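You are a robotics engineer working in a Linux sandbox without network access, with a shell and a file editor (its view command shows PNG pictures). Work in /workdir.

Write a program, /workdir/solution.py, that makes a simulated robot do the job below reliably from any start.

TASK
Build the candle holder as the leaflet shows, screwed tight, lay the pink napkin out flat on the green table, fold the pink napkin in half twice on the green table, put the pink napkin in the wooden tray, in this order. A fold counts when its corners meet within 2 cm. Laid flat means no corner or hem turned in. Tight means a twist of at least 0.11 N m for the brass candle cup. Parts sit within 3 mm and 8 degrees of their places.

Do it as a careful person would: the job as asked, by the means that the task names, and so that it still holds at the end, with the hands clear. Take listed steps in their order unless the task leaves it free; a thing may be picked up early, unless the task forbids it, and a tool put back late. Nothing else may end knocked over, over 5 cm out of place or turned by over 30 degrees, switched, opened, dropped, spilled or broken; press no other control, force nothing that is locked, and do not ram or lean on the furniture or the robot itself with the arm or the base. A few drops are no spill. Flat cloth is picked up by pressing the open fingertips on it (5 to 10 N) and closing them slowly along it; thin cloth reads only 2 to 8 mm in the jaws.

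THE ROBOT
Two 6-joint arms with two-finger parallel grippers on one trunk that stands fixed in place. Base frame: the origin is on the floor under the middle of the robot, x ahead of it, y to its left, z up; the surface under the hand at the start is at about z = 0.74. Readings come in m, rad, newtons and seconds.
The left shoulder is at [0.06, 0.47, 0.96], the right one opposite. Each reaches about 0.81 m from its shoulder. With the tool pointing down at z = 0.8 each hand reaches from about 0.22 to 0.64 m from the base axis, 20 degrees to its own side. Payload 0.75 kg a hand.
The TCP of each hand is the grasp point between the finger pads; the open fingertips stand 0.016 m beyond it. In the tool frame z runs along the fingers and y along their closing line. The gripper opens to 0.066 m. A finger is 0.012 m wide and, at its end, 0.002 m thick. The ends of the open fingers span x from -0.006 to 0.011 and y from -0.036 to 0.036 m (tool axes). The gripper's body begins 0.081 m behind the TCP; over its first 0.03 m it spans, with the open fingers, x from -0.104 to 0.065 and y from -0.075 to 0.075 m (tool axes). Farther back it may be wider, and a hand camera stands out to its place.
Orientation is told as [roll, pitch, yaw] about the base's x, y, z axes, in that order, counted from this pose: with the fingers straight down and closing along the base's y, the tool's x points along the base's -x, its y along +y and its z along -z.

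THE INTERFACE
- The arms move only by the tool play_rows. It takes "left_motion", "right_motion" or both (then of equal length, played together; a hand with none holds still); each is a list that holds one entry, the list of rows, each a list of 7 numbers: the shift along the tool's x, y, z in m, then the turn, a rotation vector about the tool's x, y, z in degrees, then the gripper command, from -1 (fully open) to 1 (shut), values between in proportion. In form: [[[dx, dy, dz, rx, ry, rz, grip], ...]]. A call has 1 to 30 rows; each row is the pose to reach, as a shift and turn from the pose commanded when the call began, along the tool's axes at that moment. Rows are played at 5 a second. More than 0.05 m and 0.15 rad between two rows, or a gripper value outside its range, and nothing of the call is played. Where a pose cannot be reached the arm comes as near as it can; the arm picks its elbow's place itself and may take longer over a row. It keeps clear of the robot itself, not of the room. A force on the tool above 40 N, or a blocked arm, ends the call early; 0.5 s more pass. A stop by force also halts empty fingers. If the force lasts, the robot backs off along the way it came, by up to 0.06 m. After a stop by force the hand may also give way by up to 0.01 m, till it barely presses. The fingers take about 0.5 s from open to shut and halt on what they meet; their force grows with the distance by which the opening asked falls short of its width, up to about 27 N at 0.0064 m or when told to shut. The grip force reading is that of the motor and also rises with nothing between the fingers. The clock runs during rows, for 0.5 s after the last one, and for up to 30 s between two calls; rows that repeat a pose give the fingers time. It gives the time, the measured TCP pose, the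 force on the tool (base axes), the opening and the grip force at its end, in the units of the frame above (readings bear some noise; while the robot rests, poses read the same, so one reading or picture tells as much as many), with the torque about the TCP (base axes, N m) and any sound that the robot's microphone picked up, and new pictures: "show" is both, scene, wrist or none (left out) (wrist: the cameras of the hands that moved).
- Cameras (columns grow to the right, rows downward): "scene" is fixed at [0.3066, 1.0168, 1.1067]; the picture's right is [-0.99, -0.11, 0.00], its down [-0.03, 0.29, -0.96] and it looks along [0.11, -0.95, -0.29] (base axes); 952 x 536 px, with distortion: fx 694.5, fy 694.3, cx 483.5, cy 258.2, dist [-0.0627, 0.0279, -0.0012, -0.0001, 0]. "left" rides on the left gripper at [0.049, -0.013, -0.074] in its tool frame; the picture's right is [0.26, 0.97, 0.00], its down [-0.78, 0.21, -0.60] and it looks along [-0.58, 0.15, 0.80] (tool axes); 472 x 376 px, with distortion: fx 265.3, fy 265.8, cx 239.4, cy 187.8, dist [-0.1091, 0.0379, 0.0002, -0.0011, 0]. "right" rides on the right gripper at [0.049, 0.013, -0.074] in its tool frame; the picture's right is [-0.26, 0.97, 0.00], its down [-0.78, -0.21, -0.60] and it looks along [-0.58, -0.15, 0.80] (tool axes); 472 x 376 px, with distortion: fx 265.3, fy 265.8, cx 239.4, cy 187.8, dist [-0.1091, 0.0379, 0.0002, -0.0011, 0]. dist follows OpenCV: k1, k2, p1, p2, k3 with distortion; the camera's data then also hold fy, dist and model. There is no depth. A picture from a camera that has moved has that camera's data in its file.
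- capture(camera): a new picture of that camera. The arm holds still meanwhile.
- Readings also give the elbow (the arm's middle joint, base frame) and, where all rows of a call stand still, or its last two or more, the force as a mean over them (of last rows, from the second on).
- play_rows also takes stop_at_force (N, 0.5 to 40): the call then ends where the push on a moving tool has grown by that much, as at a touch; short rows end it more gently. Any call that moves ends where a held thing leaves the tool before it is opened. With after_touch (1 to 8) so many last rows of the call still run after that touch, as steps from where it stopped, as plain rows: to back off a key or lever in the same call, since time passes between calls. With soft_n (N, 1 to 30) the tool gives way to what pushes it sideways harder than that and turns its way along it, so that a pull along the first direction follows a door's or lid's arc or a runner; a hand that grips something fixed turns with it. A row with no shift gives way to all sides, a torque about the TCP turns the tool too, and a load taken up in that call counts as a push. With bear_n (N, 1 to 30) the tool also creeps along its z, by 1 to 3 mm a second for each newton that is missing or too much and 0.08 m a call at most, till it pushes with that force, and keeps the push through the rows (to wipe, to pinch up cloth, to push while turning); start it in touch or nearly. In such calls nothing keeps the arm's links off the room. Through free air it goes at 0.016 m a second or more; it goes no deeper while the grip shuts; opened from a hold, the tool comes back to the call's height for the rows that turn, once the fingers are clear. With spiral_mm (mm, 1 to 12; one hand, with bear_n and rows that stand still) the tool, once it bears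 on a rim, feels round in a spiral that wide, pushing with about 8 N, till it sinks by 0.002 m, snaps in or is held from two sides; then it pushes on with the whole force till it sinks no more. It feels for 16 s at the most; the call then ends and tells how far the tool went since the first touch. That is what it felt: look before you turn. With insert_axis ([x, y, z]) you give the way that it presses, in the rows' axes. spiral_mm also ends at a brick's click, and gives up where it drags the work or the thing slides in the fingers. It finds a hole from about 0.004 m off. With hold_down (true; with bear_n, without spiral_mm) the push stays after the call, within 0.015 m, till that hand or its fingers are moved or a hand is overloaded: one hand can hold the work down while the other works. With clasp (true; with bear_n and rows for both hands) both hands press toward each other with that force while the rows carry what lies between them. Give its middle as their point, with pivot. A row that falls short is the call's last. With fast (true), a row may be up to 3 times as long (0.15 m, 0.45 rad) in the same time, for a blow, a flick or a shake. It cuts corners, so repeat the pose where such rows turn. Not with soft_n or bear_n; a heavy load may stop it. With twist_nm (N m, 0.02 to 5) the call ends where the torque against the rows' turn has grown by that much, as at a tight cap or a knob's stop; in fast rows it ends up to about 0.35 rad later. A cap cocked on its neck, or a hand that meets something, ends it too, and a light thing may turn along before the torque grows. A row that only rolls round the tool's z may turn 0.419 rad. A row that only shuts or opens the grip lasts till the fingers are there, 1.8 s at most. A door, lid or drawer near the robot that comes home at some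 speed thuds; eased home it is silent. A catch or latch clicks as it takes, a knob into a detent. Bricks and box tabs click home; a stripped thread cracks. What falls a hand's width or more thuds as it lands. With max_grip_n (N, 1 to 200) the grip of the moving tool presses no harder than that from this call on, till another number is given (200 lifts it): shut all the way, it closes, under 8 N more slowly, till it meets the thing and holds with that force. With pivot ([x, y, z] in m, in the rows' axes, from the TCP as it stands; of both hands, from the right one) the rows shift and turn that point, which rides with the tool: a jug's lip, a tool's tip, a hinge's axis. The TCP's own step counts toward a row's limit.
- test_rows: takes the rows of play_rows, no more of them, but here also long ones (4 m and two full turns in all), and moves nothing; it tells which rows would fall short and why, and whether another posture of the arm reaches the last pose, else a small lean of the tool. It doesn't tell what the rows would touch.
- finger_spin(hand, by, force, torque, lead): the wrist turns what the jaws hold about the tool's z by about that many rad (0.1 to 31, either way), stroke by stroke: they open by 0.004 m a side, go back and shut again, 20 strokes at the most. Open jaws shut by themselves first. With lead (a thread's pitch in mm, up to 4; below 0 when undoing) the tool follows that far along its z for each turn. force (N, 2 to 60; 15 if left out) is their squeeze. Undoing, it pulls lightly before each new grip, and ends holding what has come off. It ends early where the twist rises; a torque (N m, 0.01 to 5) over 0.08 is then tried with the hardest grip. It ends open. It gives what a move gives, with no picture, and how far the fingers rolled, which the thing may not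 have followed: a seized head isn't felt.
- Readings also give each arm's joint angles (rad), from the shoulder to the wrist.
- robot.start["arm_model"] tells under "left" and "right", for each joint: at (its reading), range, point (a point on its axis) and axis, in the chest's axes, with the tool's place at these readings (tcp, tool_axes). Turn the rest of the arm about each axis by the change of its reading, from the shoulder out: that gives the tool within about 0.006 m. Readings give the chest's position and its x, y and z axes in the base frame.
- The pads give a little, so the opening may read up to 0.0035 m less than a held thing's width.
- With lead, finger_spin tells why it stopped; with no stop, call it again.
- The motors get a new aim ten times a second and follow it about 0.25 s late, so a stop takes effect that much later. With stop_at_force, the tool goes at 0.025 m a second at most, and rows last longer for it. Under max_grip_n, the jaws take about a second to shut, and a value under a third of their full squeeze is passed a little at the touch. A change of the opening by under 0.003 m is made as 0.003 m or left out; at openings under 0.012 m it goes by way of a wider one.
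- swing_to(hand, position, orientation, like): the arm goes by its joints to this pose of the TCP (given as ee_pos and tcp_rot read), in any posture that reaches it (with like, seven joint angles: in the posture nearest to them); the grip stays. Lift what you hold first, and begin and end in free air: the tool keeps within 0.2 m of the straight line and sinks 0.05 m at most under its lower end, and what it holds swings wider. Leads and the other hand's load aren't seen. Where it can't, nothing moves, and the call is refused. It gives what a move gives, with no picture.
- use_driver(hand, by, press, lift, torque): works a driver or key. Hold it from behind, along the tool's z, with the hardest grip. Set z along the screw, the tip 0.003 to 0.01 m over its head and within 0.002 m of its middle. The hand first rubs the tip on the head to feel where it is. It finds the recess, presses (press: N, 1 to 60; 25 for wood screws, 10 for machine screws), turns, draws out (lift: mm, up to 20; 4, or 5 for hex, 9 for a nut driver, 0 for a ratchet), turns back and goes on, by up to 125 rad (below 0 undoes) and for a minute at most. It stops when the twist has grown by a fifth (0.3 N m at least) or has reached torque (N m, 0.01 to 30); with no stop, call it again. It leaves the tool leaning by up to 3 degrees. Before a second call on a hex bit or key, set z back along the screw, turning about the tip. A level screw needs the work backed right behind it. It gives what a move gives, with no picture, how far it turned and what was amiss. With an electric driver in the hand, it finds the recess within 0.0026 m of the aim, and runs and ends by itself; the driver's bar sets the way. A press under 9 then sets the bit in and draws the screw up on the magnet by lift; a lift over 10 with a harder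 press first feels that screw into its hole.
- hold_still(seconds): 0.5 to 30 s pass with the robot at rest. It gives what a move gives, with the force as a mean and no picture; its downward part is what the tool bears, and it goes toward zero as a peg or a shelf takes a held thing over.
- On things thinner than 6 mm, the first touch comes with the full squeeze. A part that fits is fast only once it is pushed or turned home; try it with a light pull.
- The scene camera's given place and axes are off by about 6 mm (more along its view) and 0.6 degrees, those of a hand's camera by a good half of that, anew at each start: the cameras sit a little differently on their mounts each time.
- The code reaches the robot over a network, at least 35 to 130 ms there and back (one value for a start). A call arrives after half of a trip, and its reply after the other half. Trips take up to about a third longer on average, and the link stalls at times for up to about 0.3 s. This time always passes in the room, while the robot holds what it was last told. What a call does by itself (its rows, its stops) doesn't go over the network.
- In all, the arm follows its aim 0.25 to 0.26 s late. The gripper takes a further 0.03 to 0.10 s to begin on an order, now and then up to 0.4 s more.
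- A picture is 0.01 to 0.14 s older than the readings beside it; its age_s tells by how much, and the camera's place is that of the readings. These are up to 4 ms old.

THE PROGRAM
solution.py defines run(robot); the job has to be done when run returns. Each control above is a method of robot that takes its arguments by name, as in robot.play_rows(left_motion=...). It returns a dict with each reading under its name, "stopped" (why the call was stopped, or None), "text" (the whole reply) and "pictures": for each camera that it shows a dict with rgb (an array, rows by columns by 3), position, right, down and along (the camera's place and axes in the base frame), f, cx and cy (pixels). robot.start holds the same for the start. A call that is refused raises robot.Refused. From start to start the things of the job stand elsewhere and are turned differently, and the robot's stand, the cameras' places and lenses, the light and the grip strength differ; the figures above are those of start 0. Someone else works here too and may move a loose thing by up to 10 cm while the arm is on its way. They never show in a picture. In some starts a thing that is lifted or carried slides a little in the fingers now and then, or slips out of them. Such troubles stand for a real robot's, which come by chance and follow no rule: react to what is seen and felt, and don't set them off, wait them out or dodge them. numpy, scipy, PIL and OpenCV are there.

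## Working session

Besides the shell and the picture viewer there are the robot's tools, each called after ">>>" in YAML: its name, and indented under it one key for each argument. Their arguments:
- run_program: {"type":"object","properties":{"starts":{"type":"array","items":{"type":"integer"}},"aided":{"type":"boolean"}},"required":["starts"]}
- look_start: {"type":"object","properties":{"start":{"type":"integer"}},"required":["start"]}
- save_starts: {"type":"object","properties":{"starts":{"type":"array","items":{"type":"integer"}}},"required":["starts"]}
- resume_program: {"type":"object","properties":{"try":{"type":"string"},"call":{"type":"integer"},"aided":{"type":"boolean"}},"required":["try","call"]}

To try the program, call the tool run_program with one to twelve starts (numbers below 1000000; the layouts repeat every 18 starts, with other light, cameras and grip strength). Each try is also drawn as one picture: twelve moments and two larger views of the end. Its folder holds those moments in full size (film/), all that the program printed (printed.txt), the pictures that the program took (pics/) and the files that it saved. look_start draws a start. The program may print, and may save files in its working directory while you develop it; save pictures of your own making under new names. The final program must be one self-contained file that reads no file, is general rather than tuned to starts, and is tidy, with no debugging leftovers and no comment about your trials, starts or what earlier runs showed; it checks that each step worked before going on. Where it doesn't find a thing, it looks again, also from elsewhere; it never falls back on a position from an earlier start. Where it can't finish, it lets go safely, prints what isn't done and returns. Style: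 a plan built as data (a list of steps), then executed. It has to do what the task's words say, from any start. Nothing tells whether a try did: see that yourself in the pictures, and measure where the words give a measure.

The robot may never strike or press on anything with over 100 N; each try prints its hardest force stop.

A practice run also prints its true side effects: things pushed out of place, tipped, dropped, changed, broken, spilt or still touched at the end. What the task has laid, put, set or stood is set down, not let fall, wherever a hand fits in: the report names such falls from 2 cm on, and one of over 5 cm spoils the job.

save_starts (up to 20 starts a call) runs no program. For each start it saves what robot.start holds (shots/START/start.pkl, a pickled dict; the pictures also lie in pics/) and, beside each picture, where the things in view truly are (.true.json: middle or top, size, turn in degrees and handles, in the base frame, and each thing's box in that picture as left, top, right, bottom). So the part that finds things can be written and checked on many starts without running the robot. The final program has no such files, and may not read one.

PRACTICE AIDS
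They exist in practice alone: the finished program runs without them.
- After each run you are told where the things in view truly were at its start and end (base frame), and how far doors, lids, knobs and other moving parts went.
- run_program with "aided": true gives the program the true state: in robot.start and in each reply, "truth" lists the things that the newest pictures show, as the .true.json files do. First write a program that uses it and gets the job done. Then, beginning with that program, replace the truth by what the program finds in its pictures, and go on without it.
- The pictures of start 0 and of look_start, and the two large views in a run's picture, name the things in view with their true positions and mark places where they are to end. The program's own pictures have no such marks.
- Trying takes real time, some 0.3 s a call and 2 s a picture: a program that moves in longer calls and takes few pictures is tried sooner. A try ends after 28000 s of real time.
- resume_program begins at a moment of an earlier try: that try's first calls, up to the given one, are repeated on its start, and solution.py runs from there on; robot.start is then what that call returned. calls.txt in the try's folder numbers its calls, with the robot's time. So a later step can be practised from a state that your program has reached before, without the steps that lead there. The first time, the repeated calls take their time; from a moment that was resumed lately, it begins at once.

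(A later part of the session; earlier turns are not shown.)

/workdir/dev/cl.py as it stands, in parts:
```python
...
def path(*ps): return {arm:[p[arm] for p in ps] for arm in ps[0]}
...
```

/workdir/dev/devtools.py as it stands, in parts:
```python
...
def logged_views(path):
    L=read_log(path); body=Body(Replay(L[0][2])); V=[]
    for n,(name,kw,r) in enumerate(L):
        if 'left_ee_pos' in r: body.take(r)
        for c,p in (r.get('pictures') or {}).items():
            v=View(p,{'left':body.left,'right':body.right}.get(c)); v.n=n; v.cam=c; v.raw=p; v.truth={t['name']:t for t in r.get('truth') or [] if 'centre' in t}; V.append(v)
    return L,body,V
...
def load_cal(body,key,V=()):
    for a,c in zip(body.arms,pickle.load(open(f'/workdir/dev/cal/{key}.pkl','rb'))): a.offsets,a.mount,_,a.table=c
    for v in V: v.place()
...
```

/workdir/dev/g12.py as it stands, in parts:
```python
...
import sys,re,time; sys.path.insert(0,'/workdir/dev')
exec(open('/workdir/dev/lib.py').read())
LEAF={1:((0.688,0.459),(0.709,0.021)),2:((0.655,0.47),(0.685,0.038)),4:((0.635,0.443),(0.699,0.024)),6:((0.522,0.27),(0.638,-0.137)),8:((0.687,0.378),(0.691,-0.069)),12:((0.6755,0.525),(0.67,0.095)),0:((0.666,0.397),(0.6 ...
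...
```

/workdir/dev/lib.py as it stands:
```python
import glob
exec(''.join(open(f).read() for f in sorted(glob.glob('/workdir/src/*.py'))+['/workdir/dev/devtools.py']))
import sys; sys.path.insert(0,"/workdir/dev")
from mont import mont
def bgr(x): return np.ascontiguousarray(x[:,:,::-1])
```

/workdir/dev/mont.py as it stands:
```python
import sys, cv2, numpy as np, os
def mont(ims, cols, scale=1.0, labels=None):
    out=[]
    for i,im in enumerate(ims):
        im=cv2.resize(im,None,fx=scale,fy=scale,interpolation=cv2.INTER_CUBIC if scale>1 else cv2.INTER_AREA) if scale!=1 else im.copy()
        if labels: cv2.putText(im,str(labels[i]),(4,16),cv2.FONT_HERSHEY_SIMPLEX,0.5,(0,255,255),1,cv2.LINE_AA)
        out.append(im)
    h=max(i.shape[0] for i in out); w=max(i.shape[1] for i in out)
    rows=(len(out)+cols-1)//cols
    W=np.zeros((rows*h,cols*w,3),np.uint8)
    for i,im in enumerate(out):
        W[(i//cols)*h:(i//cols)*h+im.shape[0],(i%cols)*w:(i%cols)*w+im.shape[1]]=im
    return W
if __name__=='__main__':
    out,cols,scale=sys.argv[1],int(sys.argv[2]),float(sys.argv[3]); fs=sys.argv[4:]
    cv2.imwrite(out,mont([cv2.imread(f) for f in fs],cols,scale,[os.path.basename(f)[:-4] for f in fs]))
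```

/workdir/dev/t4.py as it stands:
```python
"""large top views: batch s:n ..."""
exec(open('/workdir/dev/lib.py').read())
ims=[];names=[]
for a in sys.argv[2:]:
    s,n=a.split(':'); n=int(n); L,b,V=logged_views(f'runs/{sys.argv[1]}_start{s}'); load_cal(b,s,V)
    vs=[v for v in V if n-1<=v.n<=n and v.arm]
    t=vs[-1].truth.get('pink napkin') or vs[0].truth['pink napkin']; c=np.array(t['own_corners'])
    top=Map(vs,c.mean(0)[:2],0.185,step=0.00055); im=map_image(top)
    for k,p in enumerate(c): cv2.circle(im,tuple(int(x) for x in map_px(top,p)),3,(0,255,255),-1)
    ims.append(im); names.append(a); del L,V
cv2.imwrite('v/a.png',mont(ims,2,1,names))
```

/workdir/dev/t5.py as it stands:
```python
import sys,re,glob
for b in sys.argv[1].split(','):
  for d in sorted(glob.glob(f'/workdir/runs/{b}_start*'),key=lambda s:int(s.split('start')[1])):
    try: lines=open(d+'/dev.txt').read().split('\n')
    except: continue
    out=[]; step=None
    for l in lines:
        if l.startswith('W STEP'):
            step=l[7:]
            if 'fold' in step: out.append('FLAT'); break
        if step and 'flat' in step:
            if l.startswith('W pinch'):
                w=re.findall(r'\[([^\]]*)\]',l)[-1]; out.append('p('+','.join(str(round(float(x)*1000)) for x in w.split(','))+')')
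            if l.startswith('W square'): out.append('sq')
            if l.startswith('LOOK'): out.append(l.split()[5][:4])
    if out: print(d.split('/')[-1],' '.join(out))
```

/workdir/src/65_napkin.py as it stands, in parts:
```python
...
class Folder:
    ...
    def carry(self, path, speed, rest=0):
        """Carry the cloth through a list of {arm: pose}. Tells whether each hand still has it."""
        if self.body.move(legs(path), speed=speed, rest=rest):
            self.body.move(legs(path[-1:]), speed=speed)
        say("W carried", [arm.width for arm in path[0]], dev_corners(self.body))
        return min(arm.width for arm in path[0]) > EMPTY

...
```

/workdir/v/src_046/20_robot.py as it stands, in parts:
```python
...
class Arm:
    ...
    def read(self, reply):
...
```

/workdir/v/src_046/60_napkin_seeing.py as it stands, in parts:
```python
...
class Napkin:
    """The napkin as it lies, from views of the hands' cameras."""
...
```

```bash
cd /workdir; python3 dev/t5.py 047 | cut -c1-300; for s in 33 15 51 10; do echo "== $s"; grep -E '^W (pinch|carried|sweep|square|tug)|^LOOK' runs/047_start$s/dev.txt | cut -c1-220 | sed 's/array//g; s/LOOK \([0-9]*\).*\] \(\[[^]]*\]\) True/L\1 \2/; s/W carried/  c/; s/0\.00//g' | awk '/^  c/{n++; if(n%3!=1)next} {print}' | tail -22 ; done
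```

```text
047_start0 0.31 p(2,2) 0.97 sq 0.96 FLAT
047_start1 0.35 p(2,2) 0.94 p(2,2) 1.00 FLAT
047_start4 0.32 p(2,2) 0.97 FLAT
047_start10 0.35 p(3,2) 0.94 sq 0.62 p(2,0) 0.54 p(12,3) 0.73 p(3,2) 0.98 p(0,2) 0.94 p(3,2) 0.97 p(0,2) 0.97 p(2,0) 0.95 p(2,3) 0.96 sq 0.98
047_start15 0.25 p(3,3) 0.39 p(2,2) 0.76 p(3,2) 0.9 sq 0.81 p(2,0) 0.83 p(3,2) 0.85 p(0,2) 0.85 p(2,2) 0.91 sq 0.87 p(2,0) 0.86
047_start22 0.33 p(2,2) 0.99 FLAT
047_start29 0.29 p(2,2) 0.96 sq 0.98 FLAT
047_start33 0.24 p(13,3) 0.42 p(2,2) 0.60 p(2,0) 0.57 p(2,2)
047_start40 0.33 p(2,2) 0.98 FLAT
047_start51 0.24 p(2,3) 0.41 p(2,12) 0.93 sq 0.65 p(3,3) 0.92 sq 0.57 p(2,2) 0.51 p(2,3) 0.78 p(2,2) 0.83 p(2,0) 0.80
047_start58 0.33 p(2,2) 0.98 FLAT
047_start69 0.25 p(4,4) 0.33 p(0,0) 0.24 p(0,0) 0.25 p(2,3) 0.35 p(3,3) 0.69 p(2,3) 0.95 sq 0.97 FLAT
== 33
L21 [108.   1.  20. 118.] 0.27 0.816 [[564, 78, 0], [610, 30, 18], [578, 13, 18], [402, 91, 1]]
W sweep -1 254 0.3 -0.97 3.51 [0.522  0.0998] [0.4124 0.0243]
W pinch [14, 11] [0.0143, 0.0122] [0.0133, 27]
  c [0.0, 27] [[699, -20, 1], [686, -178, 3], [679, -27, 134], [695, -60, 253]]
L43 [44.  1. 16. 10.] 0.38 0.773 [[541, 16, 10], [657, -128, 3], [390, -65, 1], [345, -71, 1]]
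W sweep 1 267 0 0.89 2.74 [ 0.5245 -0.0149] [ 0.635  -0.1048]
W pinch [11, 10] [0.0129, 0.0136] [24, 24]
  c [27, 24] [[267, 105, 327], [243, -79, 271], [221, -34, 18], [271, 96, 114]]
L68 [ 4. 10. 12.  6.] 0.59 0.784 [[617, 136, 8], [610, -130, 1], [313, -7, 1], [477, 104, 12]]
W sweep -1 317 0 1.17 5.86 [ 0.3462 -0.0171] [ 0.5768 -0.1158]
W pinch [11, 11] [0.0129, 0.0136] [24, 03]
L83 [ 4. 14. 12. 15.] 0.57 0.783 [[615, 136, 3], [577, -127, 1], [315, -7, 1], [477, 104, 12]]
W sweep 1 283 0.6 -0.19 3.65 [0.622  0.0961] [ 0.5841 -0.0974]
W pinch [15, 16] [0.0133, 0.0139] [24, 24]
  c [0.0112, 95] [[244, 109, 249], [221, -88, 275], [188, -118, 9], [276, 104, 18]]
== 15
L91 [7. 6. 4. 6.] 0.88 0.762 [[323, 105, 4], [599, 152, 1], [621, -118, 5], [301, -132, 4]]
W square 1 0.2 (([0.4632, 0.0154]), 0.032170468800572546)
L103 [4. 5. 3. 5.] 0.8 0.761 [[328, 116, 5], [590, 140, 1], [619, -129, 5], [304, -106, 5]]
W sweep 1 294 0 0.04 4.43 [0.601  0.1287] [ 0.61  -0.103]
W pinch [15, 15] [0.0205, 0.0213] [23, 0.0]
L117 [ 5.  6. 10.  4.] 0.81 0.761 [[324, 117, 7], [590, 149, 0], [628, -105, 1], [308, -109, 5]]
W sweep -1 271 0 0.03 4.15 [0.3174 0.1305] [ 0.3245 -0.0784]
W pinch [10, 9] [0.0144, 0.0141] [27, 23]
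  c [23, 23] [[654, 90, 266], [691, 133, 17], [678, -158, 39], [676, -75, 270]]
L138 [ 3.  2.  5. 14.] 0.85 0.759 [[293, 149, 2], [584, 174, 11], [598, -128, 1], [292, -104, 7]]
W sweep 1 293 0 -0.03 4.32 [0.5963 0.1313] [ 0.5903 -0.0996]
W pinch [13, 11] [0.0141, 0.0144] [0.0, 23]
L152 [ 3.  2.  9. 13.] 0.85 0.76 [[295, 148, 1], [589, 170, 11], [598, -128, 1], [292, -104, 7]]
W sweep 1 302 0 0.01 6.48 [0.5923 0.1369] [ 0.5943 -0.1007]
W pinch [10, 13] [0.0125, 0.0129] [23, 23]
  c [23, 23] [[228, 139, 24], [253, 147, 296], [249, -101, 278], [215, -103, 4]]
L173 [2. 4. 4. 8.] 0.9 0.758 [[312, 144, 6], [604, 189, 11], [612, -125, 3], [289, -103, 7]]
W square 1 0.2 (([0.4588, 0.0313]), -8844686951407341)
L185 [ 1.  4.  1. 13.] 0.86 0.758 [[300, 153, 7], [597, 186, 11], [611, -124, 3], [293, -93, 7]]
W sweep -1 313 0 1.46 5.23 [ 0.3318 -0.0852] [ 0.583  -0.1126]
W pinch [14, 8] [0.0125, 0.0125] [23, 0.0]
L201 [ 1.  7.  5. 11.] 0.86 0.758 [[299, 154, 5], [598, 184, 11], [605, -127, 2], [303, -95, 9]]
== 51
L82 [13.  1. 13. 14.] 0.68 0.76 [[230, 243, -84], [490, 280, 1], [509, -41, 1], [248, 61, -56]]
W sweep 1 313 0 0.08 6.2 [0.485  0.2371] [ 0.5049 -0.0132]
W pinch [13, 10] [0.014, 0.0138] [27, 32]
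  c [24, 22] [[228, 206, 39], [249, 127, 280], [254, -96, 277], [213, -92, 4]]
L107 [2. 3. 9. 4.] 0.92 0.761 [[329, 177, 0], [615, 203, 2], [610, -122, 1], [291, -94, 5]]
W square 1 0.2 (([0.4582, 0.0387]), -0.01785828265307009)
L117 [ 8.  0. 13.  9.] 0.59 0.758 [[231, 265, -99], [460, 297, 2], [486, -23, 1], [252, 89, -73]]
W sweep -1 273 0.6 0.01 3.22 [0.2719 0.2559] [0.2733 0.0844]
W pinch [14, 13] [0.014, 0.0127] [22, 19]
  c [22, 19] [[623, 121, 188], [706, 149, 130], [597, -91, 99], [621, -86, 238]]
L139 [11. 19.  4. 24.] 0.5 0.779 [[313, 186, 7], [454, 166, 1], [438, -103, 1], [302, -74, 1]]
W sweep 1 280 0 -0.0 3.87 [0.4679 0.1305] [ 0.4677 -0.0781]
W pinch [13, 11] [0.0138, 0.0124] [24, 3]
  c [24, 3] [[250, 146, 39], [257, 109, 292], [236, -81, 292], [238, -115, 75]]
L160 [ 9. 17. 17. 11.] 0.77 0.769 [[355, 150, 5], [621, 175, 4], [586, -113, 1], [410, -112, 1]]
W sweep -1 266 0 0.06 3.65 [0.3519 0.1236] [ 0.3633 -0.0653]
W pinch [12, 9] [0.013, 0.0138] [24, 24]
  c [22, 24] [[668, 115, 279], [699, 120, 17], [684, -139, 36], [685, -45, 255]]
L182 [10.  2. 16.  5.] 0.83 0.769 [[291, 143, 8], [608, 133, 5], [577, -109, 1], [344, -77, 1]]
W sweep 1 269 0 -0.04 4.47 [0.5995 0.1001] [ 0.5919 -0.107 ]
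W pinch [16, 14] [0.0135, 0.0143] [24, 0.0]
L197 [ 4.  3. 11.  7.] 0.81 0.769 [[290, 143, 8], [608, 138, 3], [588, -86, 1], [344, -77, 1]]
== 10
W pinch [16, 11] [0.013, 0.0139] [32, 23]
  c [23, 2] [[731, -155, 22], [733, -64, 284], [731, 79, 287], [706, 108, 25]]
L122 [16.  5.  9. 25.] 0.97 0.756 [[650, -188, 10], [331, -198, 6], [355, 108, 1], [622, 89, 1]]
W sweep -1 302 0 -0.02 3.77 [0.343  0.0771] [ 0.338  -0.1625]
W pinch [12, 11] [0.0136, 0.0125] [0.0, 2]
L136 [10.  7.  9. 27.] 0.93 0.756 [[647, -193, 10], [327, -192, 2], [323, 91, 1], [612, 86, 1]]
W sweep -1 278 0 0.01 4.42 [0.3342 0.0578] [ 0.3362 -0.1571]
W pinch [17, 14] [0.0145, 0.0142] [29, 23]
  c [26, 23] [[695, -119, 6], [703, -100, 269], [715, 86, 272], [725, 144, 36]]
L157 [ 3.  4.  7. 26.] 0.97 0.757 [[637, -174, 9], [320, -153, 6], [332, 161, 1], [622, 105, 1]]
W sweep 1 274 0 -0.05 3.94 [0.6373 0.0687] [ 0.6277 -0.1413]
W pinch [12, 9] [0.0133, 0.013] [0.0, 23]
L171 [ 0.  0.  9. 23.] 0.97 0.75 [[641, -167, 3], [321, -154, 6], [331, 158, 1], [621, 116, 1]]
W sweep -1 312 0 -0.03 3.19 [0.3402 0.1256] [ 0.3331 -0.1246]
W pinch [12, 11] [0.013, 0.0125] [23, 0.0]
L185 [ 6.  9.  8. 23.] 0.94 0.757 [[634, -171, 6], [324, -114, 1], [332, 153, 1], [621, 116, 1]]
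W sweep 1 313 0.6 -0.03 3.13 [0.6312 0.1185] [ 0.6245 -0.1202]
W pinch [10, 9] [0.0125, 0.0136] [23, 26]
  c [23, 2] [[301, -114, 260], [256, -132, 15], [215, 165, 40], [275, 108, 279]]
L206 [5. 2. 9. 1.] 0.96 0.754 [[661, -163, 5], [341, -142, 11], [354, 166, 6], [668, 148, 4]]
W square 0 0.2 (([0.5012, 07]), -0.039030005798509446)
L218 [4. 4. 8. 1.] 0.98 0.748 [[661, -163, 5], [337, -154, 7], [354, 166, 5], [672, 147, 5]]
```

```bash
cd /workdir; tail -22 runs/047_start33/dev.txt | cut -c1-230 | grep -v capture; python3 dev/t4.py 047 15:91 15:138 15:173 15:201 10:157 51:182
```

```text
W carried [0.0, 0.0] [[276, -171, -739], [234, -98, -714], [139, 150, -693], [281, 60, -736]]
  [97] t=182.6 rt=528 play_rows  l:3 [0.5696, 0.0982, 0.7602] F[-12.9, 12.1, 4.2] Tz0.03 w0.0 r:3 [0.5713, -0.0768, 0.7633] F[-14.0, -12.2, 4.0] Tz-0.09 w0.0 
W carried [0.0, 0.0] [[276, -171, -739], [234, -98, -714], [139, 150, -693], [281, 60, -736]]
  [99] t=183.7 rt=533 play_rows  l:2 [0.5683, 0.0989, 0.7588] F[-0.5, -0.1, 5.6] Tz0.04 w0.0 r:2 [0.5667, -0.0735, 0.7584] F[4.5, 3.6, 3.7] Tz0.03 w0.0 
  [100] t=185.8 rt=538 play_rows {'max_grip_n': 12} l:8 [0.6024, 0.1486, 0.7588] F[0.6, -1.5, -1.0] Tz0.08 w0.0496 r:8 [0.5905, -0.109, 0.7584] F[13.7, 13.6, -4.7] Tz-0.1 w0.0507 
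  [101] t=187.0 rt=541 play_rows  l:3 [0.6022, 0.1492, 0.8016] F[1.9, -2.1, -5.4] Tz0.07 w0.0496 r:3 [0.5872, -0.1073, 0.8035] F[1.8, 1.6, -4.9] Tz-0.07 w0.0507 
  [102] t=188.8 rt=545 play_rows  l:5 [0.544, 0.1854, 0.9142] F[12.4, -8.1, -0.9] Tz-0.04 w0.0496 r:5 [0.5282, -0.1438, 0.9123] F[9.6, 6.2, -1.9] Tz0.08 w0.0507 
  [103] t=192.5 rt=553 play_rows  l:15 [0.4587, 0.2631, 1.0487] F[0.4, -1.1, -3.8] Tz0.15 w0.0656 r:15 [0.4542, -0.2178, 1.0622] F[0.2, 1.2, -4.4] Tz-0.14 w0.066 
  [106] t=195.0 rt=566 play_rows  l:7 [0.344, 0.2645, 1.0559] F[7.4, -5.9, 3.1] Tz-0.08 w0.0656 r:7 [0.3325, -0.2168, 1.0597] F[8.0, 6.8, 2.2] Tz0.07 w0.066 
  [109] t=197.9 rt=584 play_rows  l:7 [0.4531, 0.1212, 1.0454] F[-12.5, 8.0, -4.9] Tz0.08 w0.0656 r:7 [0.4523, -0.3576, 1.061] F[-7.5, -1.2, -3.3] Tz-0.08 w0.066 
  [112] t=200.8 rt=600 play_rows  l:5 [0.4579, 0.3244, 1.0432] F[11.6, -3.0, 3.5] Tz0.07 w0.0656 r:5 [0.453, -0.1582, 1.0587] F[-11.2, -6.4, -4.9] Tz0.12 w0.066 
W AGAIN the napkin is not to be seen
W LEFT ['lay the napkin out flat', 'fold the napkin in half', 'fold the napkin in half again', 'find the tray', 'put the napkin in the tray']
```

View /workdir/v/a.png

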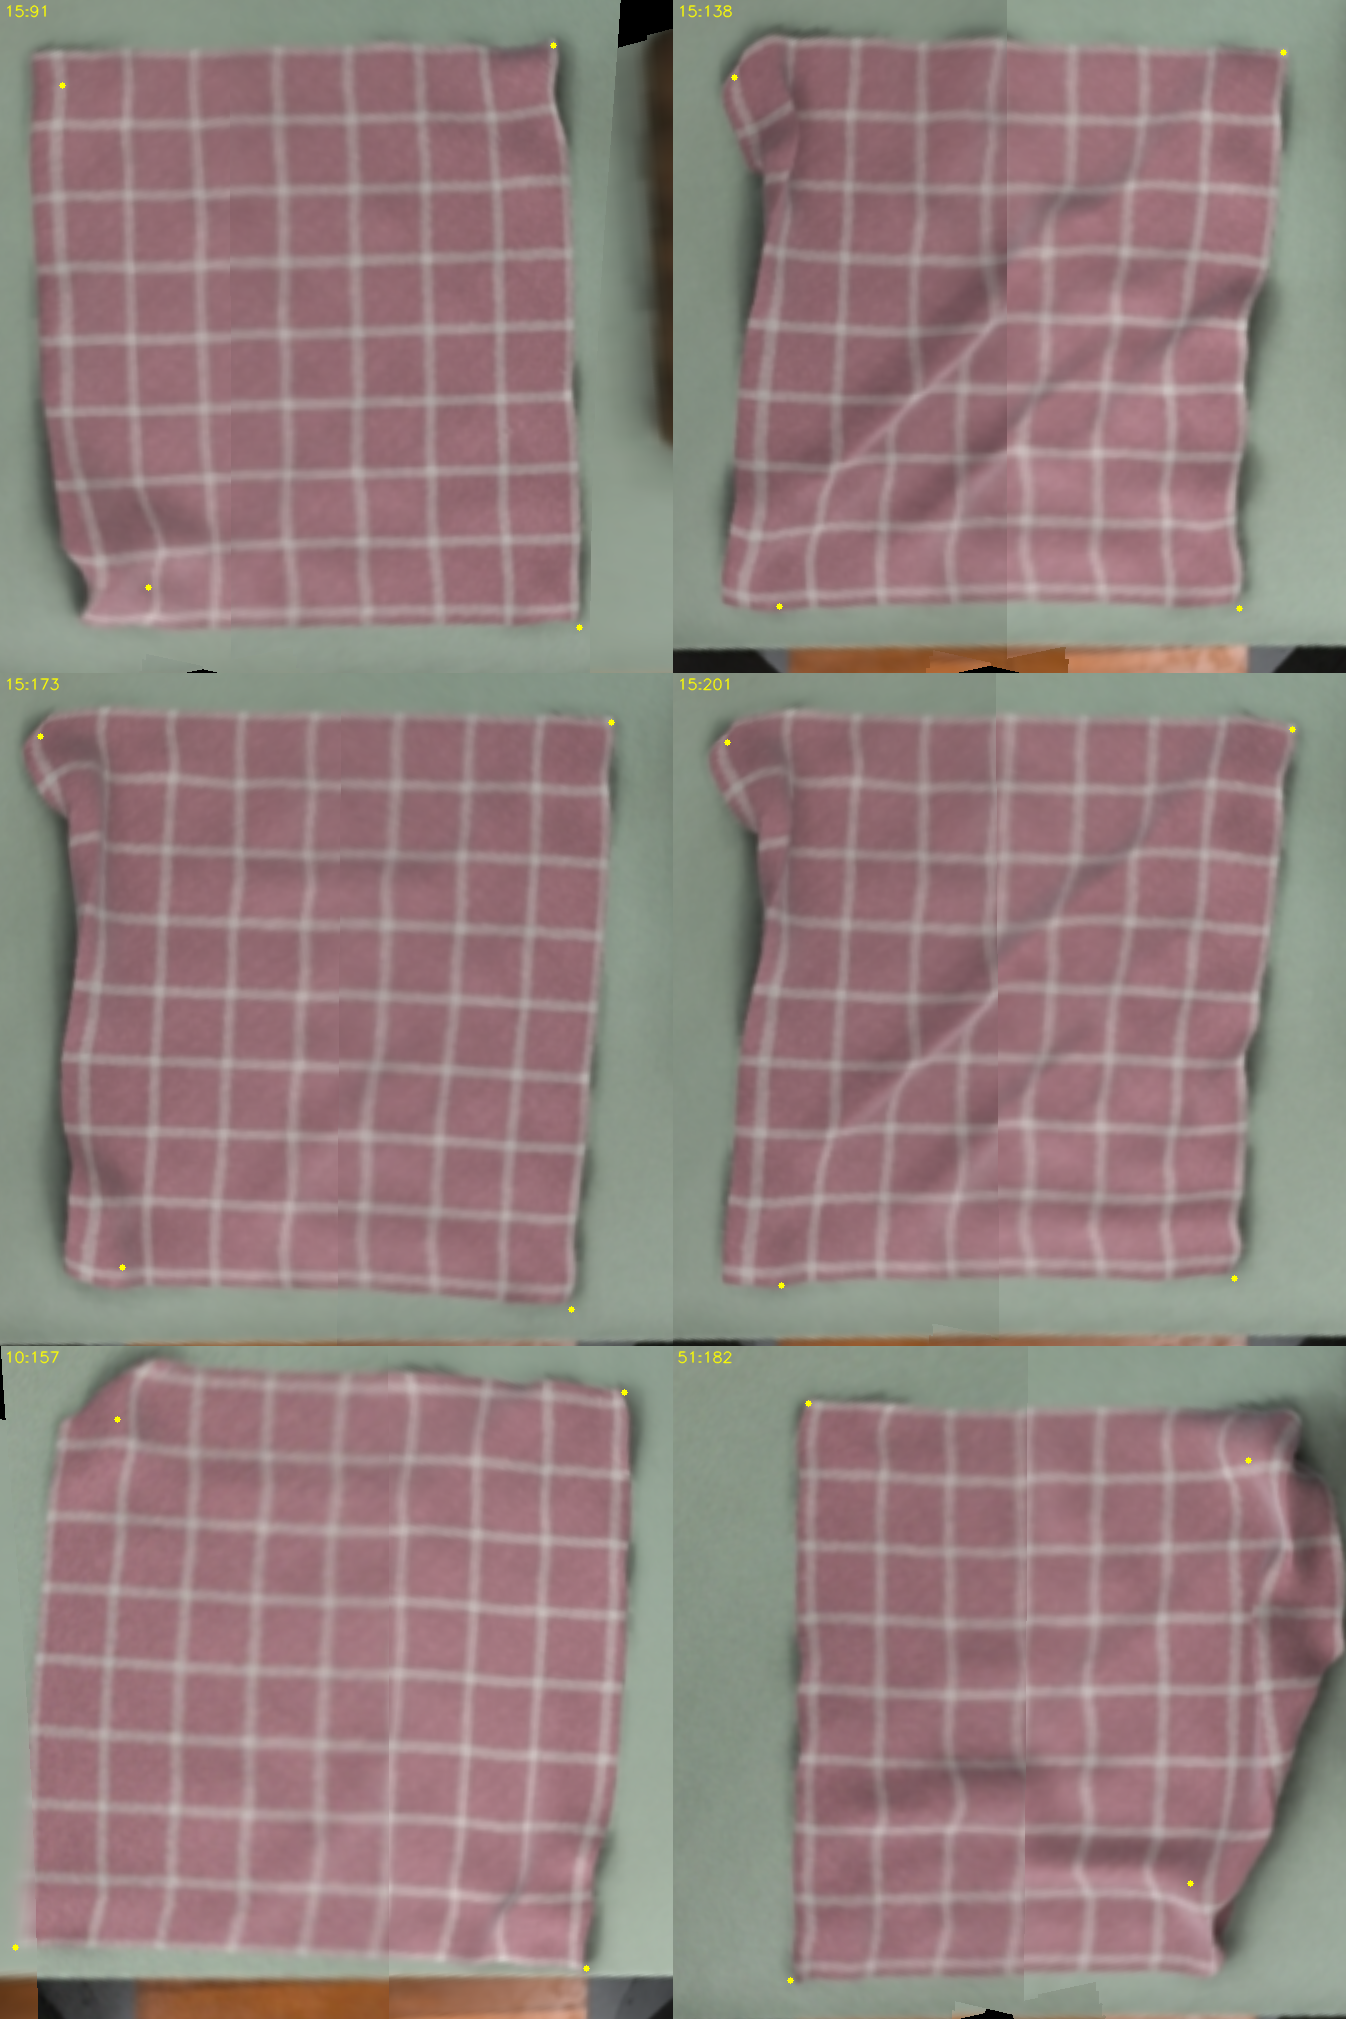

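```bash
cd /workdir; cat > dev/d1.py <<'EOF'
"""dataset of looks while flattening"""
exec(open('/workdir/dev/lib.py').read())
import re,ast
os.makedirs('v/looks',exist_ok=True)
for d in sorted(sum([glob.glob(f'runs/{b}_start*') for b in sys.argv[1].split(',')],[]))[int(sys.argv[2])::2]:
    name=d.split('/')[1]
    if os.path.exists(f'v/looks/{name}.pkl') or not os.path.exists(d+'/dev.txt'): continue
    lines=open(d+'/dev.txt').read().split('\n'); step=''; looks=[]; acts=[]
    for l in lines:
        if l.startswith('W STEP'): step=l
        if 'flat' not in step: continue
        if l.startswith(('W sweep','W square','W pinch','W tug')): acts.append(l)
        if l.startswith('LOOK') and '[[' in l: looks.append((int(l.split()[1]),acts,np.array(ast.literal_eval(l[l.index('[['):]))/1000)); acts=[]
    if not looks: continue
    L,b,V=logged_views(d); load_cal(b,name.split('start')[1],V); out=[]
    for n,acts,tc in looks:
        vs=[v for v in V if v.arm and n-1<=v.n<=n]
        try: nap=Napkin(vs,tc[:,:2].mean(0))
        except Again: continue
        out.append(dict(run=name,n=n,acts=acts,true=tc,rim=nap.rim,area=nap.area,centre=nap.centre,quad=nap.quad,corners=[(c.xy,c.first,c.second,c.index,c.score) for c in nap.corners],sizes=nap.sizes,angle=nap.angle,middle=nap.middle,step=nap.map.step))
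    pickle.dump(out,open(f'v/looks/{name}.pkl','wb')); del L,V
EOF
ls -d runs/04*/ | sed 's/_start.*//' | uniq -c; (python3 dev/d1.py 040,041,042,043,044,045,047 0 & python3 dev/d1.py 040,041,042,043,044,045,047 1; wait); ls v/looks | wc -l
```

```text
     12 runs/040
      1 runs/041
      1 runs/042
      1 runs/043
     12 runs/044
     12 runs/045
      1 runs/046
     12 runs/047
47
```

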